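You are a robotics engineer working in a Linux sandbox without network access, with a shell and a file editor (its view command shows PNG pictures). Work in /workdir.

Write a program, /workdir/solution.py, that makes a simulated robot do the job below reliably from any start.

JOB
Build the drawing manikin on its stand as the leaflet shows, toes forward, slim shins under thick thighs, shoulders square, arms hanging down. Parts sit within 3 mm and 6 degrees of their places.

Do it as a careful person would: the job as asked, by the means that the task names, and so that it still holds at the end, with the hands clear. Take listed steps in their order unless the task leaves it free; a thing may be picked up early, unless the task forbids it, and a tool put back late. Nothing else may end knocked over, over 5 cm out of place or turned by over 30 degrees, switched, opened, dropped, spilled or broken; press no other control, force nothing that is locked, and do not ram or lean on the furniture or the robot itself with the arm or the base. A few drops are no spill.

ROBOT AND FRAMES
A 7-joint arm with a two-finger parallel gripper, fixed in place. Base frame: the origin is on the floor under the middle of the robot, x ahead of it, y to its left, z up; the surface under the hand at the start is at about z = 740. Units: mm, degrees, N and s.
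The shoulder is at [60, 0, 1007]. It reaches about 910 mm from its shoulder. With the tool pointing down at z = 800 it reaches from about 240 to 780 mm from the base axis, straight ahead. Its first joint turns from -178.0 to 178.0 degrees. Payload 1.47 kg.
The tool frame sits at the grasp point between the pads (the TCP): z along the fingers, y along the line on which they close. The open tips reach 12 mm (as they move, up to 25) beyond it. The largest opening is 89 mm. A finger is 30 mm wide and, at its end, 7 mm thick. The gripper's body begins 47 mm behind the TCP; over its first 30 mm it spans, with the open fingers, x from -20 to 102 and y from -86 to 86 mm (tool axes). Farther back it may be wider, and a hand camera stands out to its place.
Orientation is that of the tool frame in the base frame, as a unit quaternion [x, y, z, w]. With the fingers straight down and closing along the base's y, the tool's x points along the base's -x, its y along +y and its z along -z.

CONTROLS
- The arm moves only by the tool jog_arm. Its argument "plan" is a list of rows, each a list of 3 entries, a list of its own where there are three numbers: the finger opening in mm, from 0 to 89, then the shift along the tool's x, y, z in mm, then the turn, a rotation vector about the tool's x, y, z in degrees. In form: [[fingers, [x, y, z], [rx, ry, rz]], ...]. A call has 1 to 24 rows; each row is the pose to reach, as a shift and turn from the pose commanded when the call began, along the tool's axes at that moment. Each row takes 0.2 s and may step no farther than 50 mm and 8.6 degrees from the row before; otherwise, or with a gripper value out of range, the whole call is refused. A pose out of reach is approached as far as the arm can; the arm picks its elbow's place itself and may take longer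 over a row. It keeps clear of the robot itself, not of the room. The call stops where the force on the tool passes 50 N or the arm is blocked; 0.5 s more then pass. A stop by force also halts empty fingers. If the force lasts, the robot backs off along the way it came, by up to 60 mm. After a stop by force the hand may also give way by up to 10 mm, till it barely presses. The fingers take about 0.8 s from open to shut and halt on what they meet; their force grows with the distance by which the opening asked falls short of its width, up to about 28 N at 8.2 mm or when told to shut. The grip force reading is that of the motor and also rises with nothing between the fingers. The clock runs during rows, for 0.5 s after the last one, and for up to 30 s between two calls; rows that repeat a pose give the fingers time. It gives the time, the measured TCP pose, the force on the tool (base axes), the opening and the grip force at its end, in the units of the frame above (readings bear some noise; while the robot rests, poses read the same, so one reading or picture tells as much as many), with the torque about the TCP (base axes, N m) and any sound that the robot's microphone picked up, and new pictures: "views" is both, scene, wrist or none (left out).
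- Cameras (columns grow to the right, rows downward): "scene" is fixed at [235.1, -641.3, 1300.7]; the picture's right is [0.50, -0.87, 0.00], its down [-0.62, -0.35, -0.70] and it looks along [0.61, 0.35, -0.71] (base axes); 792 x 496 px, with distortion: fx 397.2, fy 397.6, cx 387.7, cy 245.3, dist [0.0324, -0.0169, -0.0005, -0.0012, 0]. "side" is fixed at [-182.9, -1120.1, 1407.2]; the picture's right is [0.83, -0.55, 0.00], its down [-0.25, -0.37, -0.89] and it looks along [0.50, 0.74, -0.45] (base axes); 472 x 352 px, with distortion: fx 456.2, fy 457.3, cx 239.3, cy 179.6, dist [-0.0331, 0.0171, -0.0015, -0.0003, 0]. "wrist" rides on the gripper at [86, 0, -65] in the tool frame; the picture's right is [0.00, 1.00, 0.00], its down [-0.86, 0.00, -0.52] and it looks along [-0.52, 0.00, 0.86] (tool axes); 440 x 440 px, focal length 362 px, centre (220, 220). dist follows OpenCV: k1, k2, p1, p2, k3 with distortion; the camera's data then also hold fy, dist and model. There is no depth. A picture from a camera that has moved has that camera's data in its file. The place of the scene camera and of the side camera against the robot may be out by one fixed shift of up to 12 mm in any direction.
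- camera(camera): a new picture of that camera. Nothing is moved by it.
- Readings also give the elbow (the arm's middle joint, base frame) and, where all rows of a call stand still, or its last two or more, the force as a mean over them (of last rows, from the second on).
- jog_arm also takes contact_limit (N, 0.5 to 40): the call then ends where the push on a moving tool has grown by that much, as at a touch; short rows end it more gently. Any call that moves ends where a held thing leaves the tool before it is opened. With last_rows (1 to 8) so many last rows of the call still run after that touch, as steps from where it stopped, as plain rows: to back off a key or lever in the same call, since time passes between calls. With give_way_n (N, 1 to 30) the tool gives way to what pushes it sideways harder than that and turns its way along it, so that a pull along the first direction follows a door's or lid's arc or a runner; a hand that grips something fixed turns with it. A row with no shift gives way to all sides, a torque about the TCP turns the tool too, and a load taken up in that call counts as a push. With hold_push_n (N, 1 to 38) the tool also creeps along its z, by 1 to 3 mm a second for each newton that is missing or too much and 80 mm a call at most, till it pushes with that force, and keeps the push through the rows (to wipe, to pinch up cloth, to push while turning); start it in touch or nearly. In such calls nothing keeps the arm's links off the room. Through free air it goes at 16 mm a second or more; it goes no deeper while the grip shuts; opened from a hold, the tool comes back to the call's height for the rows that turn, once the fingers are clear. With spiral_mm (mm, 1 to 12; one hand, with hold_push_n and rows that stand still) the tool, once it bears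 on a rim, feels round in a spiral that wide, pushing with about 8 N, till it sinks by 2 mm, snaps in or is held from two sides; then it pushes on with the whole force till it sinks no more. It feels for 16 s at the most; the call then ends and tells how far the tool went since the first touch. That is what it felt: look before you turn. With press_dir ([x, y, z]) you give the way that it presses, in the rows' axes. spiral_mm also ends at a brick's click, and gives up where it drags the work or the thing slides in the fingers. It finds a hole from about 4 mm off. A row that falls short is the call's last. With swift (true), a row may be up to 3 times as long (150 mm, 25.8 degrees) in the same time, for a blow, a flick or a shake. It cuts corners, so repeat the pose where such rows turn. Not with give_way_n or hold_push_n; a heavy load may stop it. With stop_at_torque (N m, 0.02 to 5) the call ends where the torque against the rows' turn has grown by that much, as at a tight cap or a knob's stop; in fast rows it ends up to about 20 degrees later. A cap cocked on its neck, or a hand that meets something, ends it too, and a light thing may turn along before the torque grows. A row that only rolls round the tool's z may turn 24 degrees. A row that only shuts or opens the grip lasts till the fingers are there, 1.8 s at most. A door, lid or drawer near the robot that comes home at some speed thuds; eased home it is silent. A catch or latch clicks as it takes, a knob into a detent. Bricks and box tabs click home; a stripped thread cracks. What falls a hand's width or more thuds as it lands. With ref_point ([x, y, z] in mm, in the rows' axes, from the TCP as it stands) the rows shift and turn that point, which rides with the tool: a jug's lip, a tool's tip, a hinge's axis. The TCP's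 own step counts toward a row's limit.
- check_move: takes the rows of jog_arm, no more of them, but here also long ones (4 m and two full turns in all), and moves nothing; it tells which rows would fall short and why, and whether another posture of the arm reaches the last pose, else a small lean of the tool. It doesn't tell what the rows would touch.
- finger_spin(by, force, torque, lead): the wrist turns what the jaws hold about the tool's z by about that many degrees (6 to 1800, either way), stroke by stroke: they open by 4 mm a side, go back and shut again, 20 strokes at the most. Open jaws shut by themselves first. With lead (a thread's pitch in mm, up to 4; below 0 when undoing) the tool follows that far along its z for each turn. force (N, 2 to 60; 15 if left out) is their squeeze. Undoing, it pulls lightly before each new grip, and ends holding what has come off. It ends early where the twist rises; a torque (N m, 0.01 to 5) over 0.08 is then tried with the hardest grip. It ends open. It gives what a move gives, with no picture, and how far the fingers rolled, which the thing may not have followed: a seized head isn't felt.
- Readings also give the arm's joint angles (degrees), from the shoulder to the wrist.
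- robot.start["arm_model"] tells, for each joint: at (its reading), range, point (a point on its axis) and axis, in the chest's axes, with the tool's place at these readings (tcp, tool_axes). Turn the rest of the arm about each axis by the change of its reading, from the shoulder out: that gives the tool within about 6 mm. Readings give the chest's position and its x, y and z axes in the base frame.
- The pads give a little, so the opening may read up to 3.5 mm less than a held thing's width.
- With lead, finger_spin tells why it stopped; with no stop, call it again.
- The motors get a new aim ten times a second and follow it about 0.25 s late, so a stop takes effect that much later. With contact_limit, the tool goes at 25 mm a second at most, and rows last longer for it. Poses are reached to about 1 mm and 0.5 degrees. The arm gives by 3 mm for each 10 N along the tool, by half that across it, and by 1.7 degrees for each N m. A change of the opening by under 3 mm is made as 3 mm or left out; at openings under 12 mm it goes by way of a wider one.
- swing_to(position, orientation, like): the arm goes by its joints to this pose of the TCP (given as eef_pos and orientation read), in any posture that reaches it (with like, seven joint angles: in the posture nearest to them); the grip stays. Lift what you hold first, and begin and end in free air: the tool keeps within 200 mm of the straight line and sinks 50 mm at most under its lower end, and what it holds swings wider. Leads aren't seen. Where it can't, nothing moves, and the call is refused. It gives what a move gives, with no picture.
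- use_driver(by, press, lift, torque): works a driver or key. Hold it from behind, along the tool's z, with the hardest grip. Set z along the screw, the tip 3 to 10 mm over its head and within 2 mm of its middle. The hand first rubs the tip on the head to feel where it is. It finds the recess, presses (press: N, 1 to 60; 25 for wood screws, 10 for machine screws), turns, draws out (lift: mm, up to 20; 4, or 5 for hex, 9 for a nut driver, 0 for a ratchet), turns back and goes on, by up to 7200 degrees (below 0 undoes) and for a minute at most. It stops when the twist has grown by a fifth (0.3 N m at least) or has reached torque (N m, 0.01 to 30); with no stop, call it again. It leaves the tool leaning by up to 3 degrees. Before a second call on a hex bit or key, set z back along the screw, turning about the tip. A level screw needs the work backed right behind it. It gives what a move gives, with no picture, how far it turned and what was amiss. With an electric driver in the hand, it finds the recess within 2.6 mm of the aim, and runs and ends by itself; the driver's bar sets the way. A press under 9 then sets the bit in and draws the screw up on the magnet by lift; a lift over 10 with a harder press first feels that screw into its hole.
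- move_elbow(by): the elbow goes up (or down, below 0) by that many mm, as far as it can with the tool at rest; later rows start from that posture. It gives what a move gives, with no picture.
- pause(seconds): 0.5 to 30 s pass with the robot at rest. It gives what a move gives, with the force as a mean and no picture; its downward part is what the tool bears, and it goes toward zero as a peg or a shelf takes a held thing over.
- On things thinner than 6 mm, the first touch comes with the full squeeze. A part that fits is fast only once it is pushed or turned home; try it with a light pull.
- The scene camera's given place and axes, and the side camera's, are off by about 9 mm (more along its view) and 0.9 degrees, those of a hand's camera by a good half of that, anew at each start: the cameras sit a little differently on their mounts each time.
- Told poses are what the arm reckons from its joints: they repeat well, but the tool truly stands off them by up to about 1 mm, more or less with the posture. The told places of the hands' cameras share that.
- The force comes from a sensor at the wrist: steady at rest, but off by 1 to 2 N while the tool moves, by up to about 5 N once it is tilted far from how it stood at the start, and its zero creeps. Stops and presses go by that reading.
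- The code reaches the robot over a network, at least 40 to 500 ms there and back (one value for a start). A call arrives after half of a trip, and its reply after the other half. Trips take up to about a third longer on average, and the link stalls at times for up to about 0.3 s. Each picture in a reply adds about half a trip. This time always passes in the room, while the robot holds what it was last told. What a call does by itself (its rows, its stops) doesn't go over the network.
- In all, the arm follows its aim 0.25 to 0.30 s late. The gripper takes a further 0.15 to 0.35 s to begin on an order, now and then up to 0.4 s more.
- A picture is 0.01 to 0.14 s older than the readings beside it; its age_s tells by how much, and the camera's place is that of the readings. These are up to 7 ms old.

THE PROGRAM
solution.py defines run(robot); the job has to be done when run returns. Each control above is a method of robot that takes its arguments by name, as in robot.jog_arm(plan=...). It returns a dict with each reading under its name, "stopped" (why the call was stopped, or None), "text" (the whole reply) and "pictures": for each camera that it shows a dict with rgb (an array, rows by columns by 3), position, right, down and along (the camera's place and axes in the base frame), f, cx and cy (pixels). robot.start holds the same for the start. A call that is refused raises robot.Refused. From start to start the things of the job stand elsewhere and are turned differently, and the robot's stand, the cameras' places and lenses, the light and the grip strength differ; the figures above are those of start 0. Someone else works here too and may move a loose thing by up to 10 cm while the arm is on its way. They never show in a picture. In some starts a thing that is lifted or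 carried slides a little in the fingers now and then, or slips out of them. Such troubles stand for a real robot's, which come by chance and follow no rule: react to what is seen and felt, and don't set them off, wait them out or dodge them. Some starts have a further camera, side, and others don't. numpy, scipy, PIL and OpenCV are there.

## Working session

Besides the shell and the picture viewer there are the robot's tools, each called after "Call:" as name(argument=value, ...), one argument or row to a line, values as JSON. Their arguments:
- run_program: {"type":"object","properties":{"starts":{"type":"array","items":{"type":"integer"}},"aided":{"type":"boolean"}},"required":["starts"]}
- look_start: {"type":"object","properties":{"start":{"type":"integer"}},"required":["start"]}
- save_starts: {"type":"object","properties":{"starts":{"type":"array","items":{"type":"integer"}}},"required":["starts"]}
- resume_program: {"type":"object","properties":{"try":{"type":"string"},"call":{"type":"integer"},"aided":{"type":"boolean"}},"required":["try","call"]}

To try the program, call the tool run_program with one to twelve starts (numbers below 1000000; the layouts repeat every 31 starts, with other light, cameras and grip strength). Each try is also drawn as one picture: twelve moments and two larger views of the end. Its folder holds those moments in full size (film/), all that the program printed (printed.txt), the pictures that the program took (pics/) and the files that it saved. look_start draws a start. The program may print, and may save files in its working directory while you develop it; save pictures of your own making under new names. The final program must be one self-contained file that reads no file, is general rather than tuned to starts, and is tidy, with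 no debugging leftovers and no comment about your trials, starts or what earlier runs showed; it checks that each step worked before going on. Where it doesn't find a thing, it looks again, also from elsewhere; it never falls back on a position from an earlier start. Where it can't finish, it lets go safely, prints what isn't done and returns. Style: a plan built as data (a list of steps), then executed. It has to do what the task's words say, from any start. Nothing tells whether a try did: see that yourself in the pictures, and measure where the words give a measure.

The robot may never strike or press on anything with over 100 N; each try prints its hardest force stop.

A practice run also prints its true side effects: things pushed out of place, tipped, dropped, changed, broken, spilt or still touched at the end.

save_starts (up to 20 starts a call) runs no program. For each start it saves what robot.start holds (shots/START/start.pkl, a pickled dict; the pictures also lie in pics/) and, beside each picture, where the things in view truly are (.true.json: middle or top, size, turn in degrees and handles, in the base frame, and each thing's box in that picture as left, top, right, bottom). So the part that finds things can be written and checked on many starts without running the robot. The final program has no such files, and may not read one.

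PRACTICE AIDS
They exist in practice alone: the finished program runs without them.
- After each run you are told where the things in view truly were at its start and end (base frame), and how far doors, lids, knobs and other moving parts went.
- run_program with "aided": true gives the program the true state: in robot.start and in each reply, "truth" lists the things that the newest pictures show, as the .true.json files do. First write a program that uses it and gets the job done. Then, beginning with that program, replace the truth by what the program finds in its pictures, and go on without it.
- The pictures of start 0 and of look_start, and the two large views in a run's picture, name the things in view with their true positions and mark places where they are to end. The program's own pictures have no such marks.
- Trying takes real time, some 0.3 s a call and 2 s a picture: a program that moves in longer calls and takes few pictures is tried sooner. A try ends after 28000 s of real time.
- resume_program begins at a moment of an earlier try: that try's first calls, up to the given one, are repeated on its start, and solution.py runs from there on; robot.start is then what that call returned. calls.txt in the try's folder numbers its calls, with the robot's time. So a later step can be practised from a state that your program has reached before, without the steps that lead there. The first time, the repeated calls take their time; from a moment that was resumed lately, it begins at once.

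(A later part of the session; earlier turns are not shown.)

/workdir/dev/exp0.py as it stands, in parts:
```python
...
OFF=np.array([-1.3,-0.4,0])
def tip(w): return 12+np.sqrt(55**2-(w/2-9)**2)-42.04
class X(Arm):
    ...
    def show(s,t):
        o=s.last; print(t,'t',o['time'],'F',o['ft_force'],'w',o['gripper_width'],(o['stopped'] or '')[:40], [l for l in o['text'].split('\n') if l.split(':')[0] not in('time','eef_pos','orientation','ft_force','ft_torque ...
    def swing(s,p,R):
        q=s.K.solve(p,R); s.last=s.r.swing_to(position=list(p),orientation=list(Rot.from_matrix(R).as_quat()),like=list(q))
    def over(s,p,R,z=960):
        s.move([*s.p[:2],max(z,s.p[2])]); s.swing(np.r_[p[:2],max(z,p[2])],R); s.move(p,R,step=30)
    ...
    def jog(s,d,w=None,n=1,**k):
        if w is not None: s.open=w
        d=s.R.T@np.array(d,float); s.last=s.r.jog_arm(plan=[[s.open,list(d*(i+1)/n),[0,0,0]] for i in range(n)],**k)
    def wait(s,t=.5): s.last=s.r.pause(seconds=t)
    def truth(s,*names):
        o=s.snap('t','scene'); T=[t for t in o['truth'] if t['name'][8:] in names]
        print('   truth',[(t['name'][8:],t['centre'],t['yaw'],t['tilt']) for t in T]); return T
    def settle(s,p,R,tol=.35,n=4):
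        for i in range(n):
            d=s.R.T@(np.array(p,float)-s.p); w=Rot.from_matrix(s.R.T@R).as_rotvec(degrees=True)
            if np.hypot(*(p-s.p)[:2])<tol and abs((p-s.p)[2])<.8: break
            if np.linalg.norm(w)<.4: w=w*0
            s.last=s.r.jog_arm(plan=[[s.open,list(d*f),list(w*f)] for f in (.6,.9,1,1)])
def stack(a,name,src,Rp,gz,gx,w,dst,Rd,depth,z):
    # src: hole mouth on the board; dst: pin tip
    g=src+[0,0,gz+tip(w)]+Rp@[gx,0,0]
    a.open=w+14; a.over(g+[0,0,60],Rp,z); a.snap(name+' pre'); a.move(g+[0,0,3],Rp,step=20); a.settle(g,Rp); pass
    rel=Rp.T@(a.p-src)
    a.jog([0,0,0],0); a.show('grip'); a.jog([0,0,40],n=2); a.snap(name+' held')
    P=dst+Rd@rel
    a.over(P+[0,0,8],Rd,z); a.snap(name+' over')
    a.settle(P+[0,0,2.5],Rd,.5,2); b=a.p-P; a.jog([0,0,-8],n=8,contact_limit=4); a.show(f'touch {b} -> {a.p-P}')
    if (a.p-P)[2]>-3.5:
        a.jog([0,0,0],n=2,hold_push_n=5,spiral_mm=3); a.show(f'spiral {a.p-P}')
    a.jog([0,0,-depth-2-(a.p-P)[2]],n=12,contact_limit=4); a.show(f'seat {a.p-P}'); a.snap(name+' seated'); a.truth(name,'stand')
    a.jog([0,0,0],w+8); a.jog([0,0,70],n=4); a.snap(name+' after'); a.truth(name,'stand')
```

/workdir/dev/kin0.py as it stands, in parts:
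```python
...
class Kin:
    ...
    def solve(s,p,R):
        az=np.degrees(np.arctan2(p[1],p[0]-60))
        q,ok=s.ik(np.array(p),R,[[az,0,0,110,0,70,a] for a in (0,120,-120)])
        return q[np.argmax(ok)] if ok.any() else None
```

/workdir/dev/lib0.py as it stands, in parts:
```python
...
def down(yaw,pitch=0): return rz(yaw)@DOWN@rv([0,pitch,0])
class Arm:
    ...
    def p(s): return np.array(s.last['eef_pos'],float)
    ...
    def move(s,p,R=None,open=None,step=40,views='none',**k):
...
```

```bash
cd /workdir; cat $(ls -d runs/0*|tail -1)/printed.txt | cut -c1-260 
```

```text
grip t 15.8 F [0.0, -0.3, 0.2] w 19.7  
touch [-0.3   0.26  2.4 ] -> [-0.3   0.46 -5.  ] t 30.0 F [0.1, -0.6, 0.2] w 19.7  
seat [  0.3    0.46 -30.2 ] t 33.5 F [-0.2, -0.4, 0.7] w 19.7 stopped in row 12: the force on the tool 
   truth [('stand', [458.0, -175.0, 774.0], 94.0, 0), ('foot', [310.0, 126.0, 757.0], -130.0, 0), ('foot', [468.0, -154.0, 777.0], 93.0, 0)]
   truth [('stand', [458.0, -175.0, 774.0], 94.0, 0), ('foot', [310.0, 126.0, 757.0], -130.0, 0), ('foot', [468.0, -154.0, 777.0], 93.0, 0)]
grip t 52.9 F [0.2, -0.3, 0.0] w 19.7  
touch [ 0.08 -0.69  2.7 ] -> [ 0.18 -0.59 -0.4 ] t 66.8 F [0.1, -0.4, 0.2] w 19.7 stopped in row 6: the force on the tool  
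spiral [  0.68   1.81 -30.3 ] t 73.9 F [-0.1, 0.1, 1.0] w 19.7 stopped in row 2: it sank and bears agai ['the tool went since the first touch: [-0.3, 2.6, -30.1]']
seat [  0.68   1.81 -30.3 ] t 77.1 F [-0.2, 0.3, 1.1] w 19.7 stopped in row 12: the force on the tool 
   truth [('stand', [457.0, -174.0, 774.0], 94.0, 0), ('foot', [471.0, -194.0, 777.0], 93.0, 0), ('foot', [468.0, -154.0, 777.0], 92.0, 0)]
   truth [('stand', [457.0, -174.0, 774.0], 94.0, 0), ('foot', [471.0, -194.0, 777.0], 93.0, 0), ('foot', [468.0, -154.0, 777.0], 92.0, 0)]
grip t 99.0 F [0.3, -0.3, 0.3] w 21.9  
touch [-0.06  0.83  2.9 ] -> [ 0.14  0.43 -5.5 ] t 113.8 F [0.1, -0.5, 0.0] w 21.9  
seat [  0.74   0.23 -14.1 ] t 117.3 F [0.3, 0.0, 0.7] w 21.9 stopped in row 12: the force on the tool 
   truth [('stand', [457.0, -174.0, 774.0], 94.0, 0), ('shin', [455.0, -153.0, 827.0], 132.0, 2), ('shin', [330.0, -166.0, 791.0], 21.0, 0)]
   truth [('stand', [457.0, -174.0, 774.0], 94.0, 0), ('shin', [456.0, -154.0, 827.0], 132.0, 0), ('shin', [330.0, -166.0, 791.0], 21.0, 0)]
grip t 136.9 F [0.4, -0.2, 0.2] w 21.9  
touch [-0.2   0.55  2.5 ] -> [ 0.2   0.35 -5.9 ] t 149.4 F [0.0, -0.3, 0.0] w 21.9  
seat [  0.4    0.15 -14.1 ] t 152.9 F [0.7, -0.4, 0.7] w 21.9 stopped in row 12: the force on the tool 
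   truth [('stand', [457.0, -174.0, 774.0], 94.0, 0), ('shin', [456.0, -154.0, 827.0], 132.0, 0), ('shin', [457.0, -195.0, 827.0], 16.0, 3)]
   truth [('stand', [457.0, -174.0, 774.0], 94.0, 0), ('shin', [456.0, -154.0, 827.0], 132.0, 0), ('shin', [459.0, -194.0, 827.0], 16.0, 0)]
grip t 168.3 F [0.1, -0.3, 0.6] w 28.1  
touch [-0.03 -0.14  2.  ] -> [ 0.17 -0.34 -6.1 ] t 179.6 F [0.4, -0.2, 0.0] w 28.1  
seat [  0.27  -0.44 -15.1 ] t 182.8 F [0.1, -0.6, 1.9] w 28.1  
   truth [('stand', [457.0, -174.0, 774.0], 94.0, 0), ('thigh', [455.0, -154.0, 901.0], -89.0, 2), ('thigh', [584.0, -65.0, 795.0], -3.0, 0)]
   truth [('stand', [457.0, -174.0, 774.0], 94.0, 0), ('thigh', [456.0, -154.0, 901.0], -89.0, 0), ('thigh', [584.0, -65.0, 795.0], -3.0, 0)]
grip t 199.6 F [0.4, -0.5, 0.5] w 28.9  
touch [0.34 0.76 2.5 ] -> [-0.06  0.16 -5.5 ] t 212.2 F [0.3, -0.4, 0.0] w 28.9  
seat [  0.34  -0.24 -14.1 ] t 215.6 F [0.2, -0.1, 1.1] w 28.9 stopped in row 12: the force on the tool 
   truth [('stand', [457.0, -174.0, 774.0], 94.0, 0), ('thigh', [456.0, -154.0, 901.0], -89.0, 0), ('thigh', [458.0, -195.0, 901.0], -9.0, 2)]
   truth [('stand', [457.0, -174.0, 774.0], 94.0, 0), ('thigh', [456.0, -154.0, 901.0], -89.0, 0), ('thigh', [459.0, -194.0, 901.0], -9.0, 0)]
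grip t 236.4 F [0.1, -0.2, 0.5] w 39.2  
touch [ 0.4 -0.6  2.7] -> [ 0.7 -0.6 -5.5] t 249.7 F [0.4, 0.1, -0.1] w 39.2  
seat [  0.8  -1.1 -13.9] t 253.3 F [0.2, -0.1, 0.6] w 39.2 stopped in row 12: the force on the tool 
   truth [('stand', [457.0, -174.0, 774.0], 94.0, 0), ('hips', [456.0, -175.0, 967.0], -86.0, 0)]
   truth [('stand', [457.0, -174.0, 774.0], 94.0, 0), ('hips', [457.0, -174.0, 967.0], -86.0, 0)]
grip t 270.8 F [0.2, -0.6, 0.8] w 30.8  
touch [0.03 0.1  2.5 ] -> [ 0.43 -0.2  -0.3 ] t 283.6 F [0.3, -0.3, 1.1] w 30.8 stopped in row 7: the force on the tool  
spiral [ 1.23 -2.2  -0.1 ] t 301.0 F [0.3, 0.0, 4.5] w 30.8  ['the tool went since the first touch: [0.6, -1.8, 0.1]']
seat [ 0.73 -2.6  -0.1 ] t 302.4 F [0.3, -0.3, 0.7] w 30.8 stopped in row 3: the force on the tool  
   truth [('stand', [457.0, -174.0, 774.0], 94.0, 0), ('waist ball', [456.0, -176.0, 1011.0], 161.0, 0)]
   truth [('stand', [457.0, -174.0, 774.0], 94.0, 0), ('waist ball', [407.0, -269.0, 764.0], 34.0, 48)]
Traceback (most recent call last):
  File "solution.py", line 121, in run
    stack(a,'chest',B(540,-409),down(141),28,0,40,S(0,252),down(94),14,1130)
    ~~~~~^^^^^^^^^^^^^^^^^^^^^^^^^^^^^^^^^^^^^^^^^^^^^^^^^^^^^^^^^^^^^^^^^^^
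  File "solution.py", line 96, in stack
    a.open=w+14; a.over(g+[0,0,60],Rp,z); a.snap(name+' pre'); a.move(g+[0,0,3],Rp,step=20); a.settle(g,Rp); pass
                 ~~~~~~^^^^^^^^^^^^^^^^^
  File "solution.py", line 77, in over
    s.move([*s.p[:2],max(z,s.p[2])]); s.swing(np.r_[p[:2],max(z,p[2])],R); s.move(p,R,step=30)
                                      ~~~~~~~^^^^^^^^^^^^^^^^^^^^^^^^^^^^
  File "solution.py", line 75, in swing
    q=s.K.solve(p,R); s.last=s.r.swing_to(position=list(p),orientation=list(Rot.from_matrix(R).as_quat()),like=list(q))
                                                                                                               ~~~~^^^
TypeError: 'NoneType' object is not iterable
```

```bash
cd /workdir; grep -n "" runs/010_start0/calls.txt | awk '$2>250 && $2<266' ; python3 - <<'E'
s=open('dev/exp0.py').read()
a=s.index("    a.settle(P+[0,0,2.5]"); b=s.index("    a.jog([0,0,-depth-2")
s=s[:a]+'''    for o in [(0,0)]+[(1.7*np.cos(t),1.7*np.sin(t)) for t in np.arange(6)*np.pi/3]:
        a.settle(P+[*o,2.5],Rd,.5,2); b=a.p-P; a.jog([0,0,-8],n=6,contact_limit=4); a.show(f'touch {b} -> {a.p-P}')
        if (a.p-P)[2]<-3.5: break
    else: raise RuntimeError
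'''+s[b:]
s=s.replace("s.swing(np.r_[p[:2],max(z,p[2])],R)","s.swing(next(np.r_[p[:2],h] for h in np.arange(max(z,p[2]),700,-20) if s.K.solve(np.r_[p[:2],h+10],R) is not None),R)")
s=s.replace("s.move([*s.p[:2],max(z,s.p[2])]);","s.move([*s.p[:2],next(h for h in np.arange(max(z,s.p[2]),700,-20) if s.K.solve(np.r_[s.p[:2],h],s.R) is not None)]);")
open('dev/exp0.py','w').write(s)
E
cat dev/lib0.py dev/kin0.py dev/exp0.py > solution.py; cat >> solution.py <<'E'
def run(robot):
    a=X(robot); S=np.array([458,-176,749.])+OFF; R=down(184)
    a.open=65; g=S+[0,0,24+tip(48)]; a.over(g+[0,0,50],down(94-90+180)); a.move(g); a.jog([0,0,0],0); a.show('grip'); a.wait(); a.show('w'); a.jog([0,0,4]); a.wait(); a.show('lifted'); a.truth('stand')
    a.move(a.p,down(184-80)); a.show('turned'); a.truth('stand'); a.move(a.p+[0,-90,20]); a.jog([0,0,-30],n=6,contact_limit=4); a.show('down'); a.jog([0,0,0],65); a.jog([0,0,80],n=3); a.truth('stand')
E
```

```text
173:173 253.3 s jog_arm
174:174 253.6 s camera
175:175 253.9 s camera
176:176 255.7 s jog_arm
177:177 257.3 s jog_arm
178:178 257.5 s camera
179:179 257.8 s camera
180:180 258.2 s camera
181:181 259.5 s jog_arm
182:182 262.4 s swing_to
183:183 265.8 s jog_arm
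```

Call:
run_program(
  starts=[0],
  aided=true,
)

```text
start 0: the program ran to its end; ended at 25 s after 16 calls; force stops 0; side effects: none; picture: runs/011_start0/film.png
truly, at the start (base frame, mm): manikin stand middle [458.0, -176.0, 774.0], turned 94.0 degrees; manikin foot middle [310.0, 126.0, 757.0], turned -130.0 degrees; manikin shin middle [404.0, 42.0, 791.0], turned 139.0 degrees; manikin thigh middle [295.0, 29.0, 795.0], turned -84.0 degrees; manikin foot middle [404.0, -459.0, 757.0], turned 100.0 degrees; manikin shin middle [330.0, -166.0, 791.0], turned 21.0 degrees; manikin thigh middle [584.0, -65.0, 795.0], turned -3.0 degrees; manikin hips middle [454.0, 19.0, 783.0], turned -85.0 degrees; manikin waist ball middle [442.0, 213.0, 759.0], turned 168.0 degrees; manikin chest middle [540.0, -409.0, 787.0], turned 141.0 degrees; manikin head middle [578.0, -288.0, 775.0], turned -145.0 degrees; manikin arm middle [434.0, 264.0, 757.0], turned 91.0 degrees; manikin arm middle [452.0, -509.0, 757.0], turned -89.0 degrees; manikin work board middle [441.0, -123.0, 750.0], turned -89.0 degrees; manikin leaflet middle [764.0, -80.0, 873.0], turned -80.0 degrees
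truly, at the end (base frame, mm): manikin stand middle [456.0, -268.0, 774.0], turned 13.0 degrees; manikin foot middle [310.0, 126.0, 757.0], turned -130.0 degrees; manikin shin middle [404.0, 42.0, 791.0], turned 139.0 degrees; manikin thigh middle [295.0, 29.0, 795.0], turned -84.0 degrees; manikin foot middle [404.0, -459.0, 757.0], turned 100.0 degrees; manikin shin middle [330.0, -166.0, 791.0], turned 21.0 degrees; manikin thigh middle [584.0, -65.0, 795.0], turned -3.0 degrees; manikin hips middle [454.0, 19.0, 783.0], turned -85.0 degrees; manikin waist ball middle [442.0, 213.0, 759.0], turned 168.0 degrees; manikin chest middle [540.0, -409.0, 787.0], turned 141.0 degrees; manikin head middle [578.0, -288.0, 775.0], turned -145.0 degrees; manikin arm middle [434.0, 261.0, 755.0], turned 91.0 degrees; manikin arm middle [452.0, -507.0, 755.0], turned -89.0 degrees; manikin work board middle [441.0, -123.0, 750.0], turned -89.0 degrees; manikin leaflet middle [764.0, -80.0, 873.0], turned -80.0 degrees
grip t 11.0 F [-0.4, 0.0, 0.5] w 45.9  
w t 12.3 F [-0.1, -0.5, -0.1] w 45.9  
lifted t 14.6 F [-0.2, -0.2, -1.7] w 45.9  
   truth [('stand', [458.0, -177.0, 777.0], 94.0, 0)]
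turned t 17.9 F [0.2, -0.3, -1.4] w 45.9  
   truth [('stand', [457.0, -178.0, 777.0], 14.0, 0)]
down t 21.9 F [-0.7, -0.4, 0.2] w 45.9 stopped in row 6: the force on the tool  
   truth [('stand', [456.0, -268.0, 774.0], 13.0, 0)]
```

```bash
cd /workdir; ls; ls dev runs shots | head -100; wc -l dev/*.py
```

```text
dev
pics
runs
shots
solution.py
start0
dev:
exp0.py
feat0.py
fit0.pkl
fit0.py
kin0.py
lib0.py
run1.py
shape0.py
truth.py
up.py

runs:
003_start4
005_start0
006_start0
007_start0
008_start0
009_start0
010_start0
011_start0

shots:
0
1
10
11
12
13
14
15
16
17
18
19
2
20
21
22
23
24
25
26
27
28
29
3
30
31
32
35
39
4
40
41
5
6
7
8
9
   41 dev/exp0.py
   35 dev/feat0.py
   60 dev/fit0.py
   31 dev/kin0.py
   34 dev/lib0.py
   18 dev/run1.py
   76 dev/shape0.py
   10 dev/truth.py
    6 dev/up.py
  311 total
```

```bash
cd /workdir; cat dev/lib0.py dev/kin0.py dev/exp0.py dev/run1.py dev/truth.py dev/up.py
```

```text
import numpy as np, cv2, pickle, time, os
from scipy.spatial.transform import Rotation as Rot
def unit(v): v=np.asarray(v,float); return v/np.linalg.norm(v)
def rz(a): return Rot.from_euler('z',a,degrees=True).as_matrix()
def rv(v): return Rot.from_rotvec(v,degrees=True).as_matrix()
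DOWN=np.diag([-1.,1,-1])
CAM=np.array([86,0,-65.]); 
def down(yaw,pitch=0): return rz(yaw)@DOWN@rv([0,pitch,0])
class Arm:
    def __init__(s,robot):
        s.r=robot; s.last=robot.start; s.open=89; s.log=[]
    @property
    def p(s): return np.array(s.last['eef_pos'],float)
    @property
    def R(s): return Rot.from_quat(s.last['orientation']).as_matrix()
    def move(s,p,R=None,open=None,step=40,views='none',**k):
        if open is not None: s.open=open
        R=s.R if R is None else R
        while True:
            d=s.R.T@(np.array(p,float)-s.p); w=Rot.from_matrix(s.R.T@R).as_rotvec(degrees=True)
            n=max(1,int(np.ceil(max(np.linalg.norm(d)/step,np.linalg.norm(w)/8))))
            rows=[[s.open,list(d*i/n),list(w*i/n)] for i in range(1,min(n,24)+1)]
            s.last=s.r.jog_arm(plan=rows,views=views if n<=24 else 'none',**k)
            if n<=24 or s.last['stopped']: return s.last
    def snap(s,tag='',cam='wrist'):
        o=s.r.camera(camera=cam)
        s.log.append(dict(tag=tag,pic=o['pictures'][cam],p=s.p,R=s.R,truth=o.get('truth'),joints=s.last['joint angles'],width=s.last['gripper_width']))
        return o
    def look(s,pt,yaw,pitch,dist,tag=''):
        R=down(yaw,pitch); al=R@unit([-0.517,0,0.856])
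        p=np.array(pt,float)-al*dist-R@CAM
        o=s.move(p,R); print(tag,np.round(p),o['eef_pos'],o['stopped'],o['joint angles'])
        return s.snap(tag)
    def save(s,n='log.pkl'): pickle.dump(s.log,open(n,'wb'))
def skew_rot(axis,ang):
    x,y,z=axis; K=np.array([[0,-z,y],[z,0,-x],[-y,x,0]])
    a=np.asarray(ang)[...,None,None]
    return np.eye(3)+np.sin(a)*K+(1-np.cos(a))*(K@K)
class Kin:
    def __init__(s,start):
        m=start['arm_model']; C=np.array(start['chest axes']).T; o=np.array(start['chest position'])
        s.at=np.array(m['at']); s.lim=np.array(m['range'])
        s.pt=np.array(m['point'])@C.T+o; s.ax=np.array([unit(a) for a in m['axis']])@C.T
        s.tcp=C@m['tcp']+o; s.T=C@Rot.from_matrix(np.array(m['tool_axes']).T).as_matrix()
    def fk(s,q):
        q=np.atleast_2d(q); n=len(q); R=np.tile(np.eye(3),(n,1,1)); t=np.zeros((n,3)); P=[];A=[]
        for i in range(7):
            P.append(R@s.pt[i]+t); A.append(R@s.ax[i])
            R=R@skew_rot(s.ax[i],np.radians(q[:,i]-s.at[i])); t=P[-1]-R@s.pt[i]
        return R@s.tcp+t,R@s.T,np.stack(P,1),np.stack(A,1)
    def ik(s,p,R,q0,it=40):
        q=np.array(np.atleast_2d(q0),float); free=[0,1,3,4,5,6]
        for _ in range(it):
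            a,B,P,A=s.fk(q)
            e=np.hstack([(p-a)/300,Rot.from_matrix(R@B.transpose(0,2,1)).as_rotvec()])
            J=np.concatenate([np.cross(A,a[:,None]-P)/300,A],2).transpose(0,2,1)[:,:,free]
            d=np.linalg.solve(J.transpose(0,2,1)@J+1e-4*np.eye(6),J.transpose(0,2,1)@e[...,None])[...,0]
            d/=np.maximum(1,np.abs(d).max(1,keepdims=True)/0.4)
            q[:,free]+=np.degrees(d); q[:,6]=(q[:,6]+180)%360-180
            q[:,:6]=np.clip(q[:,:6],s.lim[:6,0]+3,s.lim[:6,1]-3)
        return q,(np.abs(e).max(1)<2e-3)&(np.abs(q[:,6])<170)
    def solve(s,p,R):
        az=np.degrees(np.arctan2(p[1],p[0]-60))
        q,ok=s.ik(np.array(p),R,[[az,0,0,110,0,70,a] for a in (0,120,-120)])
        return q[np.argmax(ok)] if ok.any() else None
np.set_printoptions(precision=2,suppress=True,linewidth=200)
OFF=np.array([-1.3,-0.4,0])
def tip(w): return 12+np.sqrt(55**2-(w/2-9)**2)-42.04
class X(Arm):
    def __init__(s,robot):
        Arm.__init__(s,robot); s.K=Kin(robot.start if 'arm_model' in robot.start else pickle.load(open('/workdir/shots/0/start.pkl','rb')))
    def show(s,t):
        o=s.last; print(t,'t',o['time'],'F',o['ft_force'],'w',o['gripper_width'],(o['stopped'] or '')[:40], [l for l in o['text'].split('\n') if l.split(':')[0] not in('time','eef_pos','orientation','ft_force','ft_torque','gripper_width','finger_force','joint angles','elbow','chest position','chest axes',"joints allow a turn about the tool's z of",'mean force') and not l.startswith('stopped in')] or '')
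    def swing(s,p,R):
        q=s.K.solve(p,R); s.last=s.r.swing_to(position=list(p),orientation=list(Rot.from_matrix(R).as_quat()),like=list(q))
    def over(s,p,R,z=960):
        s.move([*s.p[:2],next(h for h in np.arange(max(z,s.p[2]),700,-20) if s.K.solve(np.r_[s.p[:2],h],s.R) is not None)]); s.swing(next(np.r_[p[:2],h] for h in np.arange(max(z,p[2]),700,-20) if s.K.solve(np.r_[p[:2],h+10],R) is not None),R); s.move(p,R,step=30)
    def exact(s,p,R,n=2):
        for i in range(n): s.move(p,R)
    def jog(s,d,w=None,n=1,**k):
        if w is not None: s.open=w
        d=s.R.T@np.array(d,float); s.last=s.r.jog_arm(plan=[[s.open,list(d*(i+1)/n),[0,0,0]] for i in range(n)],**k)
    def wait(s,t=.5): s.last=s.r.pause(seconds=t)
    def truth(s,*names):
        o=s.snap('t','scene'); T=[t for t in o['truth'] if t['name'][8:] in names]
        print('   truth',[(t['name'][8:],t['centre'],t['yaw'],t['tilt']) for t in T]); return T
    def settle(s,p,R,tol=.35,n=4):
        for i in range(n):
            d=s.R.T@(np.array(p,float)-s.p); w=Rot.from_matrix(s.R.T@R).as_rotvec(degrees=True)
            if np.hypot(*(p-s.p)[:2])<tol and abs((p-s.p)[2])<.8: break
            if np.linalg.norm(w)<.4: w=w*0
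            s.last=s.r.jog_arm(plan=[[s.open,list(d*f),list(w*f)] for f in (.6,.9,1,1)])
def stack(a,name,src,Rp,gz,gx,w,dst,Rd,depth,z):
    # src: hole mouth on the board; dst: pin tip
    g=src+[0,0,gz+tip(w)]+Rp@[gx,0,0]
    a.open=w+14; a.over(g+[0,0,60],Rp,z); a.snap(name+' pre'); a.move(g+[0,0,3],Rp,step=20); a.settle(g,Rp); pass
    rel=Rp.T@(a.p-src)
    a.jog([0,0,0],0); a.show('grip'); a.jog([0,0,40],n=2); a.snap(name+' held')
    P=dst+Rd@rel
    a.over(P+[0,0,8],Rd,z); a.snap(name+' over')
    for o in [(0,0)]+[(1.7*np.cos(t),1.7*np.sin(t)) for t in np.arange(6)*np.pi/3]:
        a.settle(P+[*o,2.5],Rd,.5,2); b=a.p-P; a.jog([0,0,-8],n=6,contact_limit=4); a.show(f'touch {b} -> {a.p-P}')
        if (a.p-P)[2]<-3.5: break
    else: raise RuntimeError
    a.jog([0,0,-depth-2-(a.p-P)[2]],n=12,contact_limit=4); a.show(f'seat {a.p-P}'); a.snap(name+' seated'); a.truth(name,'stand')
    a.jog([0,0,0],w+8); a.jog([0,0,70],n=4); a.snap(name+' after'); a.truth(name,'stand')
def run(robot):
    a=X(robot)
    def S(x,z):
        t=[t for t in a.snap('s','scene')['truth'] if 'stand' in t['name']]
        t=t[0] if t else a.st; a.st=t
        return np.r_[t['centre'][:2],749+z]+OFF+rz(t['yaw'])@[x,0,0]
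    B=lambda x,y:np.array([x,y,749.])+OFF
    stack(a,'foot',B(404,-459)+rz(100)@[0,12.3,0],down(190),3,-12,20,S(21,50),down(184),30,940)
    stack(a,'foot',B(310,126)+rz(-130)@[0,12.3,0],down(-40-180),3,12,20,S(-21,50),down(4),30,940) if 0 else stack(a,'foot',B(310,126)+rz(-130)@[0,12.3,0],down(-40),3,-12,20,S(-21,50),down(184),30,940)
    stack(a,'shin',B(404,42),down(100),38,0,22,S(21,50),down(94),14,980)
    stack(a,'shin',B(330,-166),down(100),38,0,22,S(-21,50),down(94),14,980)
    stack(a,'thigh',B(295,29),down(100),42,0,28,S(21,120),down(94),14,1050)
    stack(a,'thigh',B(584,-65),down(100),42,0,28,S(-21,120),down(94),14,1050)
    stack(a,'hips',B(454,19),down(95),3,0,40,S(0,198),down(94),14,1050)
    stack(a,'waist ball',B(442,213),down(100),3,0,30,S(0,252),down(94),34,1090)
    stack(a,'chest',B(540,-409),down(141),28,0,40,S(0,252),down(94),14,1130)
    stack(a,'head',B(578,-288),down(100),25,0,32,S(0,314),down(94),14,1160)
    a.save()
import json,pickle,os
def things(s):
    T={}
    for c in ['scene','wrist','side']:
        p=f'/workdir/shots/{s}/pics/000_{c}.true.json'
        if not os.path.exists(p): continue
        for t in json.load(open(p))['things']:
            T[(t['name'],tuple(t['centre']))]=t
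    return [dict(t,name=t['name'][8:]) for t in T.values()]
def start(s): return pickle.load(open(f'/workdir/shots/{s}/start.pkl','rb'))
import sys,cv2
# up.py in out scale [x0 y0 x1 y1]
im=cv2.imread(sys.argv[1]); s=float(sys.argv[3])
if len(sys.argv)>4:
    x0,y0,x1,y1=map(int,sys.argv[4:8]); im=im[y0:y1,x0:x1]
cv2.imwrite(sys.argv[2],cv2.resize(im,None,fx=s,fy=s,interpolation=cv2.INTER_CUBIC))
```

```bash
cd /workdir; cat dev/shape0.py dev/fit0.py dev/feat0.py
```

```text
import pickle,cv2,numpy as np,sys
from scipy.spatial.transform import Rotation as Rot
from scipy.optimize import least_squares
from scipy.ndimage import gaussian_filter1d
sys.path.insert(0,'/workdir/dev')
from lib0 import rz,rv,unit
N=32; TH=np.arange(N)*2*np.pi/N
def lathe(prof,k=1.0,off=(0,0,0)):
    prof=np.reshape(prof,(-1,2))
    return np.stack([np.outer(prof[:,1],np.cos(TH)),np.outer(prof[:,1]*k,np.sin(TH)),np.repeat(prof[:,:1],N,1)],2).reshape(-1,3)+off
def frusta(n,base=0): return [np.arange(base+i*N,base+(i+2)*N) for i in range(n-1)]
def pin(z0,z1,r=3.0): return [z0,r,z1-2,r,z1,r-1.2]
def proj(X,C): 
    Y=(X-C[0])@C[1]; return Y[:,:2]/Y[:,2:]*C[2]+220
def contour(uv,pieces,gap=2.0,skip=()):
    H=[]
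    for ix in pieces:
        h=ix[cv2.convexHull(uv[ix].astype(np.float32),returnPoints=False)[:,0]]; H.append(h)
    A=[];B=[];T=[];Nn=[];K=[]
    planes=[]
    for k,h in enumerate(H):
        a,b=h,np.roll(h,-1); d=uv[b]-uv[a]; l=np.hypot(*d.T)+1e-9; n=np.c_[d[:,1],-d[:,0]]/l[:,None]
        planes.append((n,(n*uv[a]).sum(1)))
        if k in skip: continue
        cum=np.r_[0,np.cumsum(l)]; s=np.arange(0.3,cum[-1],gap); i=np.searchsorted(cum,s)-1
        A.append(a[i]);B.append(b[i]);T.append((s-cum[i])/l[i]);Nn.append(n[i]);K.append(np.full(len(i),k))
    A,B,T,Nn,K=map(np.concatenate,(A,B,T,Nn,K))
    P=uv[A]*(1-T[:,None])+uv[B]*T[:,None]; keep=np.ones(len(P),bool)
    for k,(n,c) in enumerate(planes):
        for o in ((0.02,2.5) if k not in skip else (-2,0.02,2.5)):
            keep&=~((((P+o*Nn)@n.T-c).max(1)<(0 if k not in skip else 1.5))&(K!=k))
    return A[keep],B[keep],T[keep],Nn[keep],P[keep]
def edges(img,P,Nn,L,kind='wood'):
    t=np.arange(-L-3,L+3.01,0.5)
    S=cv2.remap(img,(P[:,:1]+Nn[:,:1]*t).astype(np.float32),(P[:,1:]+Nn[:,1:]*t).astype(np.float32),cv2.INTER_CUBIC,borderValue=(np.nan,)*3)
    lg=np.log(np.maximum(np.nan_to_num(S,nan=50),1)+4); u=lg[...,0]-lg[...,1]-0.035; v=lg[...,2]-lg[...,1]+0.05
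    w=np.clip(((u*0.4-v*0.9)-0.12)/0.2,0,1)*np.clip((u+0.05)/0.15,0,1) if kind=='wood' else np.clip((u+0.15)/0.25,0,1)
    g=-gaussian_filter1d(w,1.5,axis=1,order=1)[:,6:-6]*np.exp(-0.5*(t[6:-6]/L)**2); i=g.argmax(1)+6; r=np.arange(len(P))
    W=S[r[:,None],i[:,None]+np.arange(-6,7)]
    cin=W[:,1:3].mean(1); cout=W[:,-3:-1].mean(1)
    ok=(w[r,i-5]>0.7)&(w[r,i+5]<0.3)&np.isfinite(W).all((1,2))
    # alpha from the colour component that the background does not have
    o=cout/np.linalg.norm(cout,axis=1,keepdims=True); d=cin-(cin*o).sum(1,keepdims=True)*o*0.9
    d=cin-cout; d=d-(d*o).sum(1,keepdims=True)*o*PERP
    al=((W-cout[:,None])*d[:,None]).sum(2)/((cin-cout)*d).sum(1)[:,None]
    pos=t[i]-2.25+al[:,2:-2].sum(1)*0.5
    return pos,ok&np.isfinite(pos)
PERP=0.5
def footv(p):
    p=np.reshape(p,(-1,3)); return np.vstack([p,p*[-1,1,1]])
INIT={
'shin':[0,7,4,7.8,48,11,55,9,58,7,63,10,68,10,72,7],
'thigh':[0,9,4,10.2,52,14,59,12,62,9,69,12,75,12,80,8],
'hips':[0,31,4,34,18,33,34,24],
'waist ball':[0,10.5,6,15,14,15,20,10.5],
'chest':[0,20,5,22,30,28,46,30.5,54,30,64,19],
'head':[0,7.5,8,7.5,11,10,22,14,34,16,44,13.5,50,8,53,2],
'stand':[0,57,12,57,18,52],
'arm':[0,1.5,5,5.5,12,7.5,22,6,28,5.5,55,8.2,64,6.5,68,7.8,72,7,100,9.3,112,9,118,8,123,9.6,127,10,132,8.5,136,4.5,137,1],
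'foot':[7,24,0, 10,20,0, 10.5,-10,0, 6,-24,0, 7,24,12, 10,20,12, 10.3,4,12, 10.5,-10,6, 6,-24,4, 6,21,16, 8,18,16, 8,4,16, 7,-14,10]}
KY={'hips':20/34,'chest':20/30.5}
TOP={'shin':84,'thigh':92,'hips':68,'chest':76}
def build(n,p):
    if n=='foot':
        V=footv(p); return V,[np.arange(len(V))],()
    k=p[-1] if n in KY else 1; pr=p[:-1] if n in KY else p
    V=lathe(pr,k); pc=frusta(len(pr)//2); sk=[]
    ex=[]
    if n in TOP: ex=[lathe(pin(pr[-2],TOP[n]))]
    if n=='stand': ex=[lathe(pin(18,50),off=(x,0,0)) for x in(-20,20)]
    if n=='arm': ex=[lathe(pin(8,27))@rv([0,-90,0]).T+[0,0,127]]
    for e in ex: sk.append(len(pc)); pc.append(np.arange(len(V),len(V)+len(e))); V=np.vstack([V,e])
    return V,pc,sk
def cam(pic,m):
    R=np.array([pic['right'],pic['down'],pic['along']]).T
    return np.array(pic['position'])+R@m[:3],R@rv(m[3:6]),pic['f']*(1+m[6]/1000)
from shape0 import *
L=[l for l in pickle.load(open('/workdir/runs/006_start0/log.pkl','rb')) if 't' in l]
for l in L: l['img']=l['pic']['rgb'].astype(np.float32)
objs={}
for l in L: objs.setdefault(tuple(l['t']['centre']),l['t']); l['o']=list(objs).index(tuple(l['t']['centre']))
O=list(objs.values())
names=list(INIT); sh0={n:np.array(INIT[n]+([KY[n]] if n in KY else []),float) for n in names}
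off={};k=7+6*len(O)+3*len(L)
for n in names: off[n]=slice(k,k+len(sh0[n])); k+=len(sh0[n])
x0=np.zeros(k); sig=np.ones(k); sig[:7]=[5,5,5,1,1,1,.001]
for i,o in enumerate(O): sig[7+6*i:13+6*i]=[1,1,1.5,.01,.01,.5] if o['name'][8:]!='arm' else [.5,.5,.5,.6,.6,.6]
vb=7+6*len(O); sig[vb:vb+3*len(L)]=0.4
for n in names:
    x0[off[n]]=sh0[n]; s=np.full(len(sh0[n]),2.0)
    if n in KY: s[-1]=.02
    if n=='foot': s[[2,5,8,11]]=.01
    else: s[0]=.01
    if n in('waist ball','head'): s[-2]=.05
    if n=='foot': s[[29,32,35]]=.05
    if n=='stand': s[[1,3]]=.02
    if n=='hips': s[3]=.02
    if n=='arm': s[-2]=.05
    sig[off[n]]=s
def pose(o,d):
    n=o['name'][8:]; c=np.array(o['centre']); R=rz(o['yaw'])
    if n=='arm':
        R=np.array([rz(o['yaw'])@[1,0,0],[0,0,0],rz(o['yaw'])@[0,1,0]]).T@np.diag([1,1,1]); R[:,2]=unit(R[:,2]+[0,0,.035]); R[:,1]=np.cross(R[:,2],R[:,0])
        c=c-R@[-8.5,0,68.5]
    else: c=np.r_[c[:2],748]
    return c+d[:3],rv(d[3:])@R
def uvof(x,j):
    l=L[j]; o=O[l['o']]; n=o['name'][8:]; V,pc,sk=build(n,x[off[n]]); c,R=pose(o,x[7+6*l['o']:13+6*l['o']])
    return proj(V@R.T+c+x[vb+3*j:vb+3*j+3],cam(l['pic'],x[:7])),pc,sk
x=x0.copy()
for it,Lw in enumerate([14,14,10,10,7,5,4,3,3,2,2,2,2,2,2,2,2,2,2,2]):
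    w0=np.ones(k); 
    if it<3: w0[vb:]=100
    H=np.diag((w0/sig)**2); g=H@(x-x0); allr=[]
    for j,l in enumerate(L):
        n=O[l['o']]['name'][8:]; uv,pc,sk=uvof(x,j); A,B,T,Nn,P=contour(uv,pc,skip=sk)
        pos,ok=edges(l['img'],P,Nn,Lw,'stand' if n=='stand' else 'wood'); A,B,T,Nn,P,pos=[a[ok] for a in (A,B,T,Nn,P,pos)]
        l['m']=(P,Nn,pos)
        ix=np.r_[0:7,7+6*l['o']:13+6*l['o'],vb+3*j:vb+3*j+3,off[n]]; J=[]
        for i in ix:
            y=x.copy(); y[i]+=1e-3; u2=uvof(y,j)[0]; J.append((((u2[A]*(1-T[:,None])+u2[B]*T[:,None])-P)*Nn).sum(1)/1e-3)
        J=np.array(J).T; w=1/(1+(pos/(Lw*.25))**2)/0.5**2
        H[np.ix_(ix,ix)]+=J.T@(J*w[:,None]); g[ix]-=J.T@(w*pos); allr.append(pos)
    x-=np.linalg.solve(H,g); r=np.concatenate(allr); print(it,len(r),np.round(np.median(np.abs(r)),3),np.round(x[:7],2))
np.set_printoptions(linewidth=200,suppress=True,precision=2)
for n in names: print(n,np.round(x[off[n]],2).tolist())
print(x[7:vb].reshape(-1,6)); print(x[vb:vb+3*len(L)].reshape(-1,3).std(0))
pickle.dump(dict(mount=x[:7],shape={n:x[off[n]] for n in names},views=[(l['pic'],O[l['o']]['name'][8:],pose(O[l['o']],x[7+6*l['o']:13+6*l['o']]),x[vb+3*j:vb+3*j+3]) for j,l in enumerate(L)]),open('/workdir/dev/fit0.pkl','wb'))
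ims=[]
for j,l in enumerate(L):
    if j%4: continue
    S=4; im=cv2.resize(l['pic']['rgb'][...,::-1],None,fx=S,fy=S,interpolation=cv2.INTER_CUBIC); P,Nn,pos=l['m']
    for p in P: cv2.circle(im,tuple(np.int32((p+.5)*S)),1,(255,0,255),-1)
    h=int(np.abs(P-220).max()+8)*S; h=min(h,220*S); ims.append(cv2.resize(im[220*S-h:220*S+h,220*S-h:220*S+h][::-1,::-1],(360,360),interpolation=cv2.INTER_AREA))
while len(ims)%5: ims.append(ims[0]*0)
cv2.imwrite('/tmp/a.png',np.vstack([np.hstack(ims[i:i+5]) for i in range(0,len(ims),5)]))
from shape0 import *
F=pickle.load(open('fit0.pkl','rb'))
def tri(obs):
    A=np.zeros((3,3));b=np.zeros(3)
    for o,d in obs: M=np.eye(3)-np.outer(d,d); A+=M; b+=M@o
    X=np.linalg.solve(A,b); return X.round(2),np.round([np.linalg.norm(np.cross(X-o,d)) for o,d in obs],2)
def dark(n,g,nrm):
    obs=[];rad=[]
    for pic,nm,(c,R),dv in F['views']:
        if nm!=n: continue
        C=cam(pic,F['mount']); o=R.T@(C[0]-c-dv); co=unit(o-g)@nrm
        if co<.4: continue
        u=proj((R@g+c+dv)[None],C)[0]; i=np.int32(u); h=13
        p=pic['rgb'][i[1]-h:i[1]+h+1,i[0]-h:i[0]+h+1,0].astype(float); med=np.percentile(p,75); w=np.clip((med*.8-p)/(med*.4),0,1)
        k,lab=cv2.connectedComponents((w>0).astype(np.uint8)); l=lab.ravel()[cv2.blur(p,(3,3))[...].ravel().argmin()]; w*=lab==l
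        yy,xx=np.mgrid[-h:h+1,-h:h+1]; q=i+np.array([(w*xx).sum(),(w*yy).sum()])/w.sum()
        obs.append((o,R.T@C[1]@unit([*((q-220)/C[2]),1]))); rad.append(np.sqrt(w.sum()/np.pi/co)*np.linalg.norm(o-g)/C[2])
    print(n,*tri(obs),np.round(rad,2))
dark('foot',np.array([0,12,16.]),[0,0,1]); dark('waist ball',np.array([0,0,20.]),[0,0,1])
dark('chest',np.array([31,0,47.]),[1,0,0])
# rectified pictures of the pins: a plane through the pin axis facing the camera
ims=[]
for n,g,ax in [('stand',[21,0,50],[0,0,1]),('stand',[-21,0,50],[0,0,1]),('shin',[0,0,84],[0,0,1]),('thigh',[0,0,92],[0,0,1]),('hips',[0,0,68],[0,0,1]),('chest',[0,0,76],[0,0,1]),('arm',[-27,0,127],[-1,0,0])]:
    k=0
    for pic,nm,(c,R),dv in F['views']:
        if nm!=n: continue
        C=cam(pic,F['mount']); o=R.T@(C[0]-c-dv)
        if abs(unit(o-g)@ax)>.75 or k>=3: continue
        k+=1; e=unit(np.cross(ax,o-g)); a,b=np.meshgrid(np.arange(-7,7,1/15),np.arange(5,-22,-1/15))
        X=np.array(g)+a[...,None]*e+b[...,None]*np.array(ax); uv=proj(X.reshape(-1,3)@R.T+c+dv,C).reshape(*a.shape,2).astype(np.float32)
        im=cv2.remap(pic['rgb'][...,::-1],uv,None,cv2.INTER_CUBIC).copy(); im[75,::3]=(255,0,255); im[::3,60]=(255,0,255); im[::3,150]=(255,0,255)
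        for z in range(0,22,5): im[75+15*z,:10]=(0,255,255)
        cv2.putText(im,n,(0,15),0,.6,(255,255,255)); ims.append(im)
while len(ims)%8: ims.append(ims[0]*0)
cv2.imwrite('/tmp/a.png',np.vstack([np.hstack(ims[i:i+8]) for i in range(0,len(ims),8)]))
```

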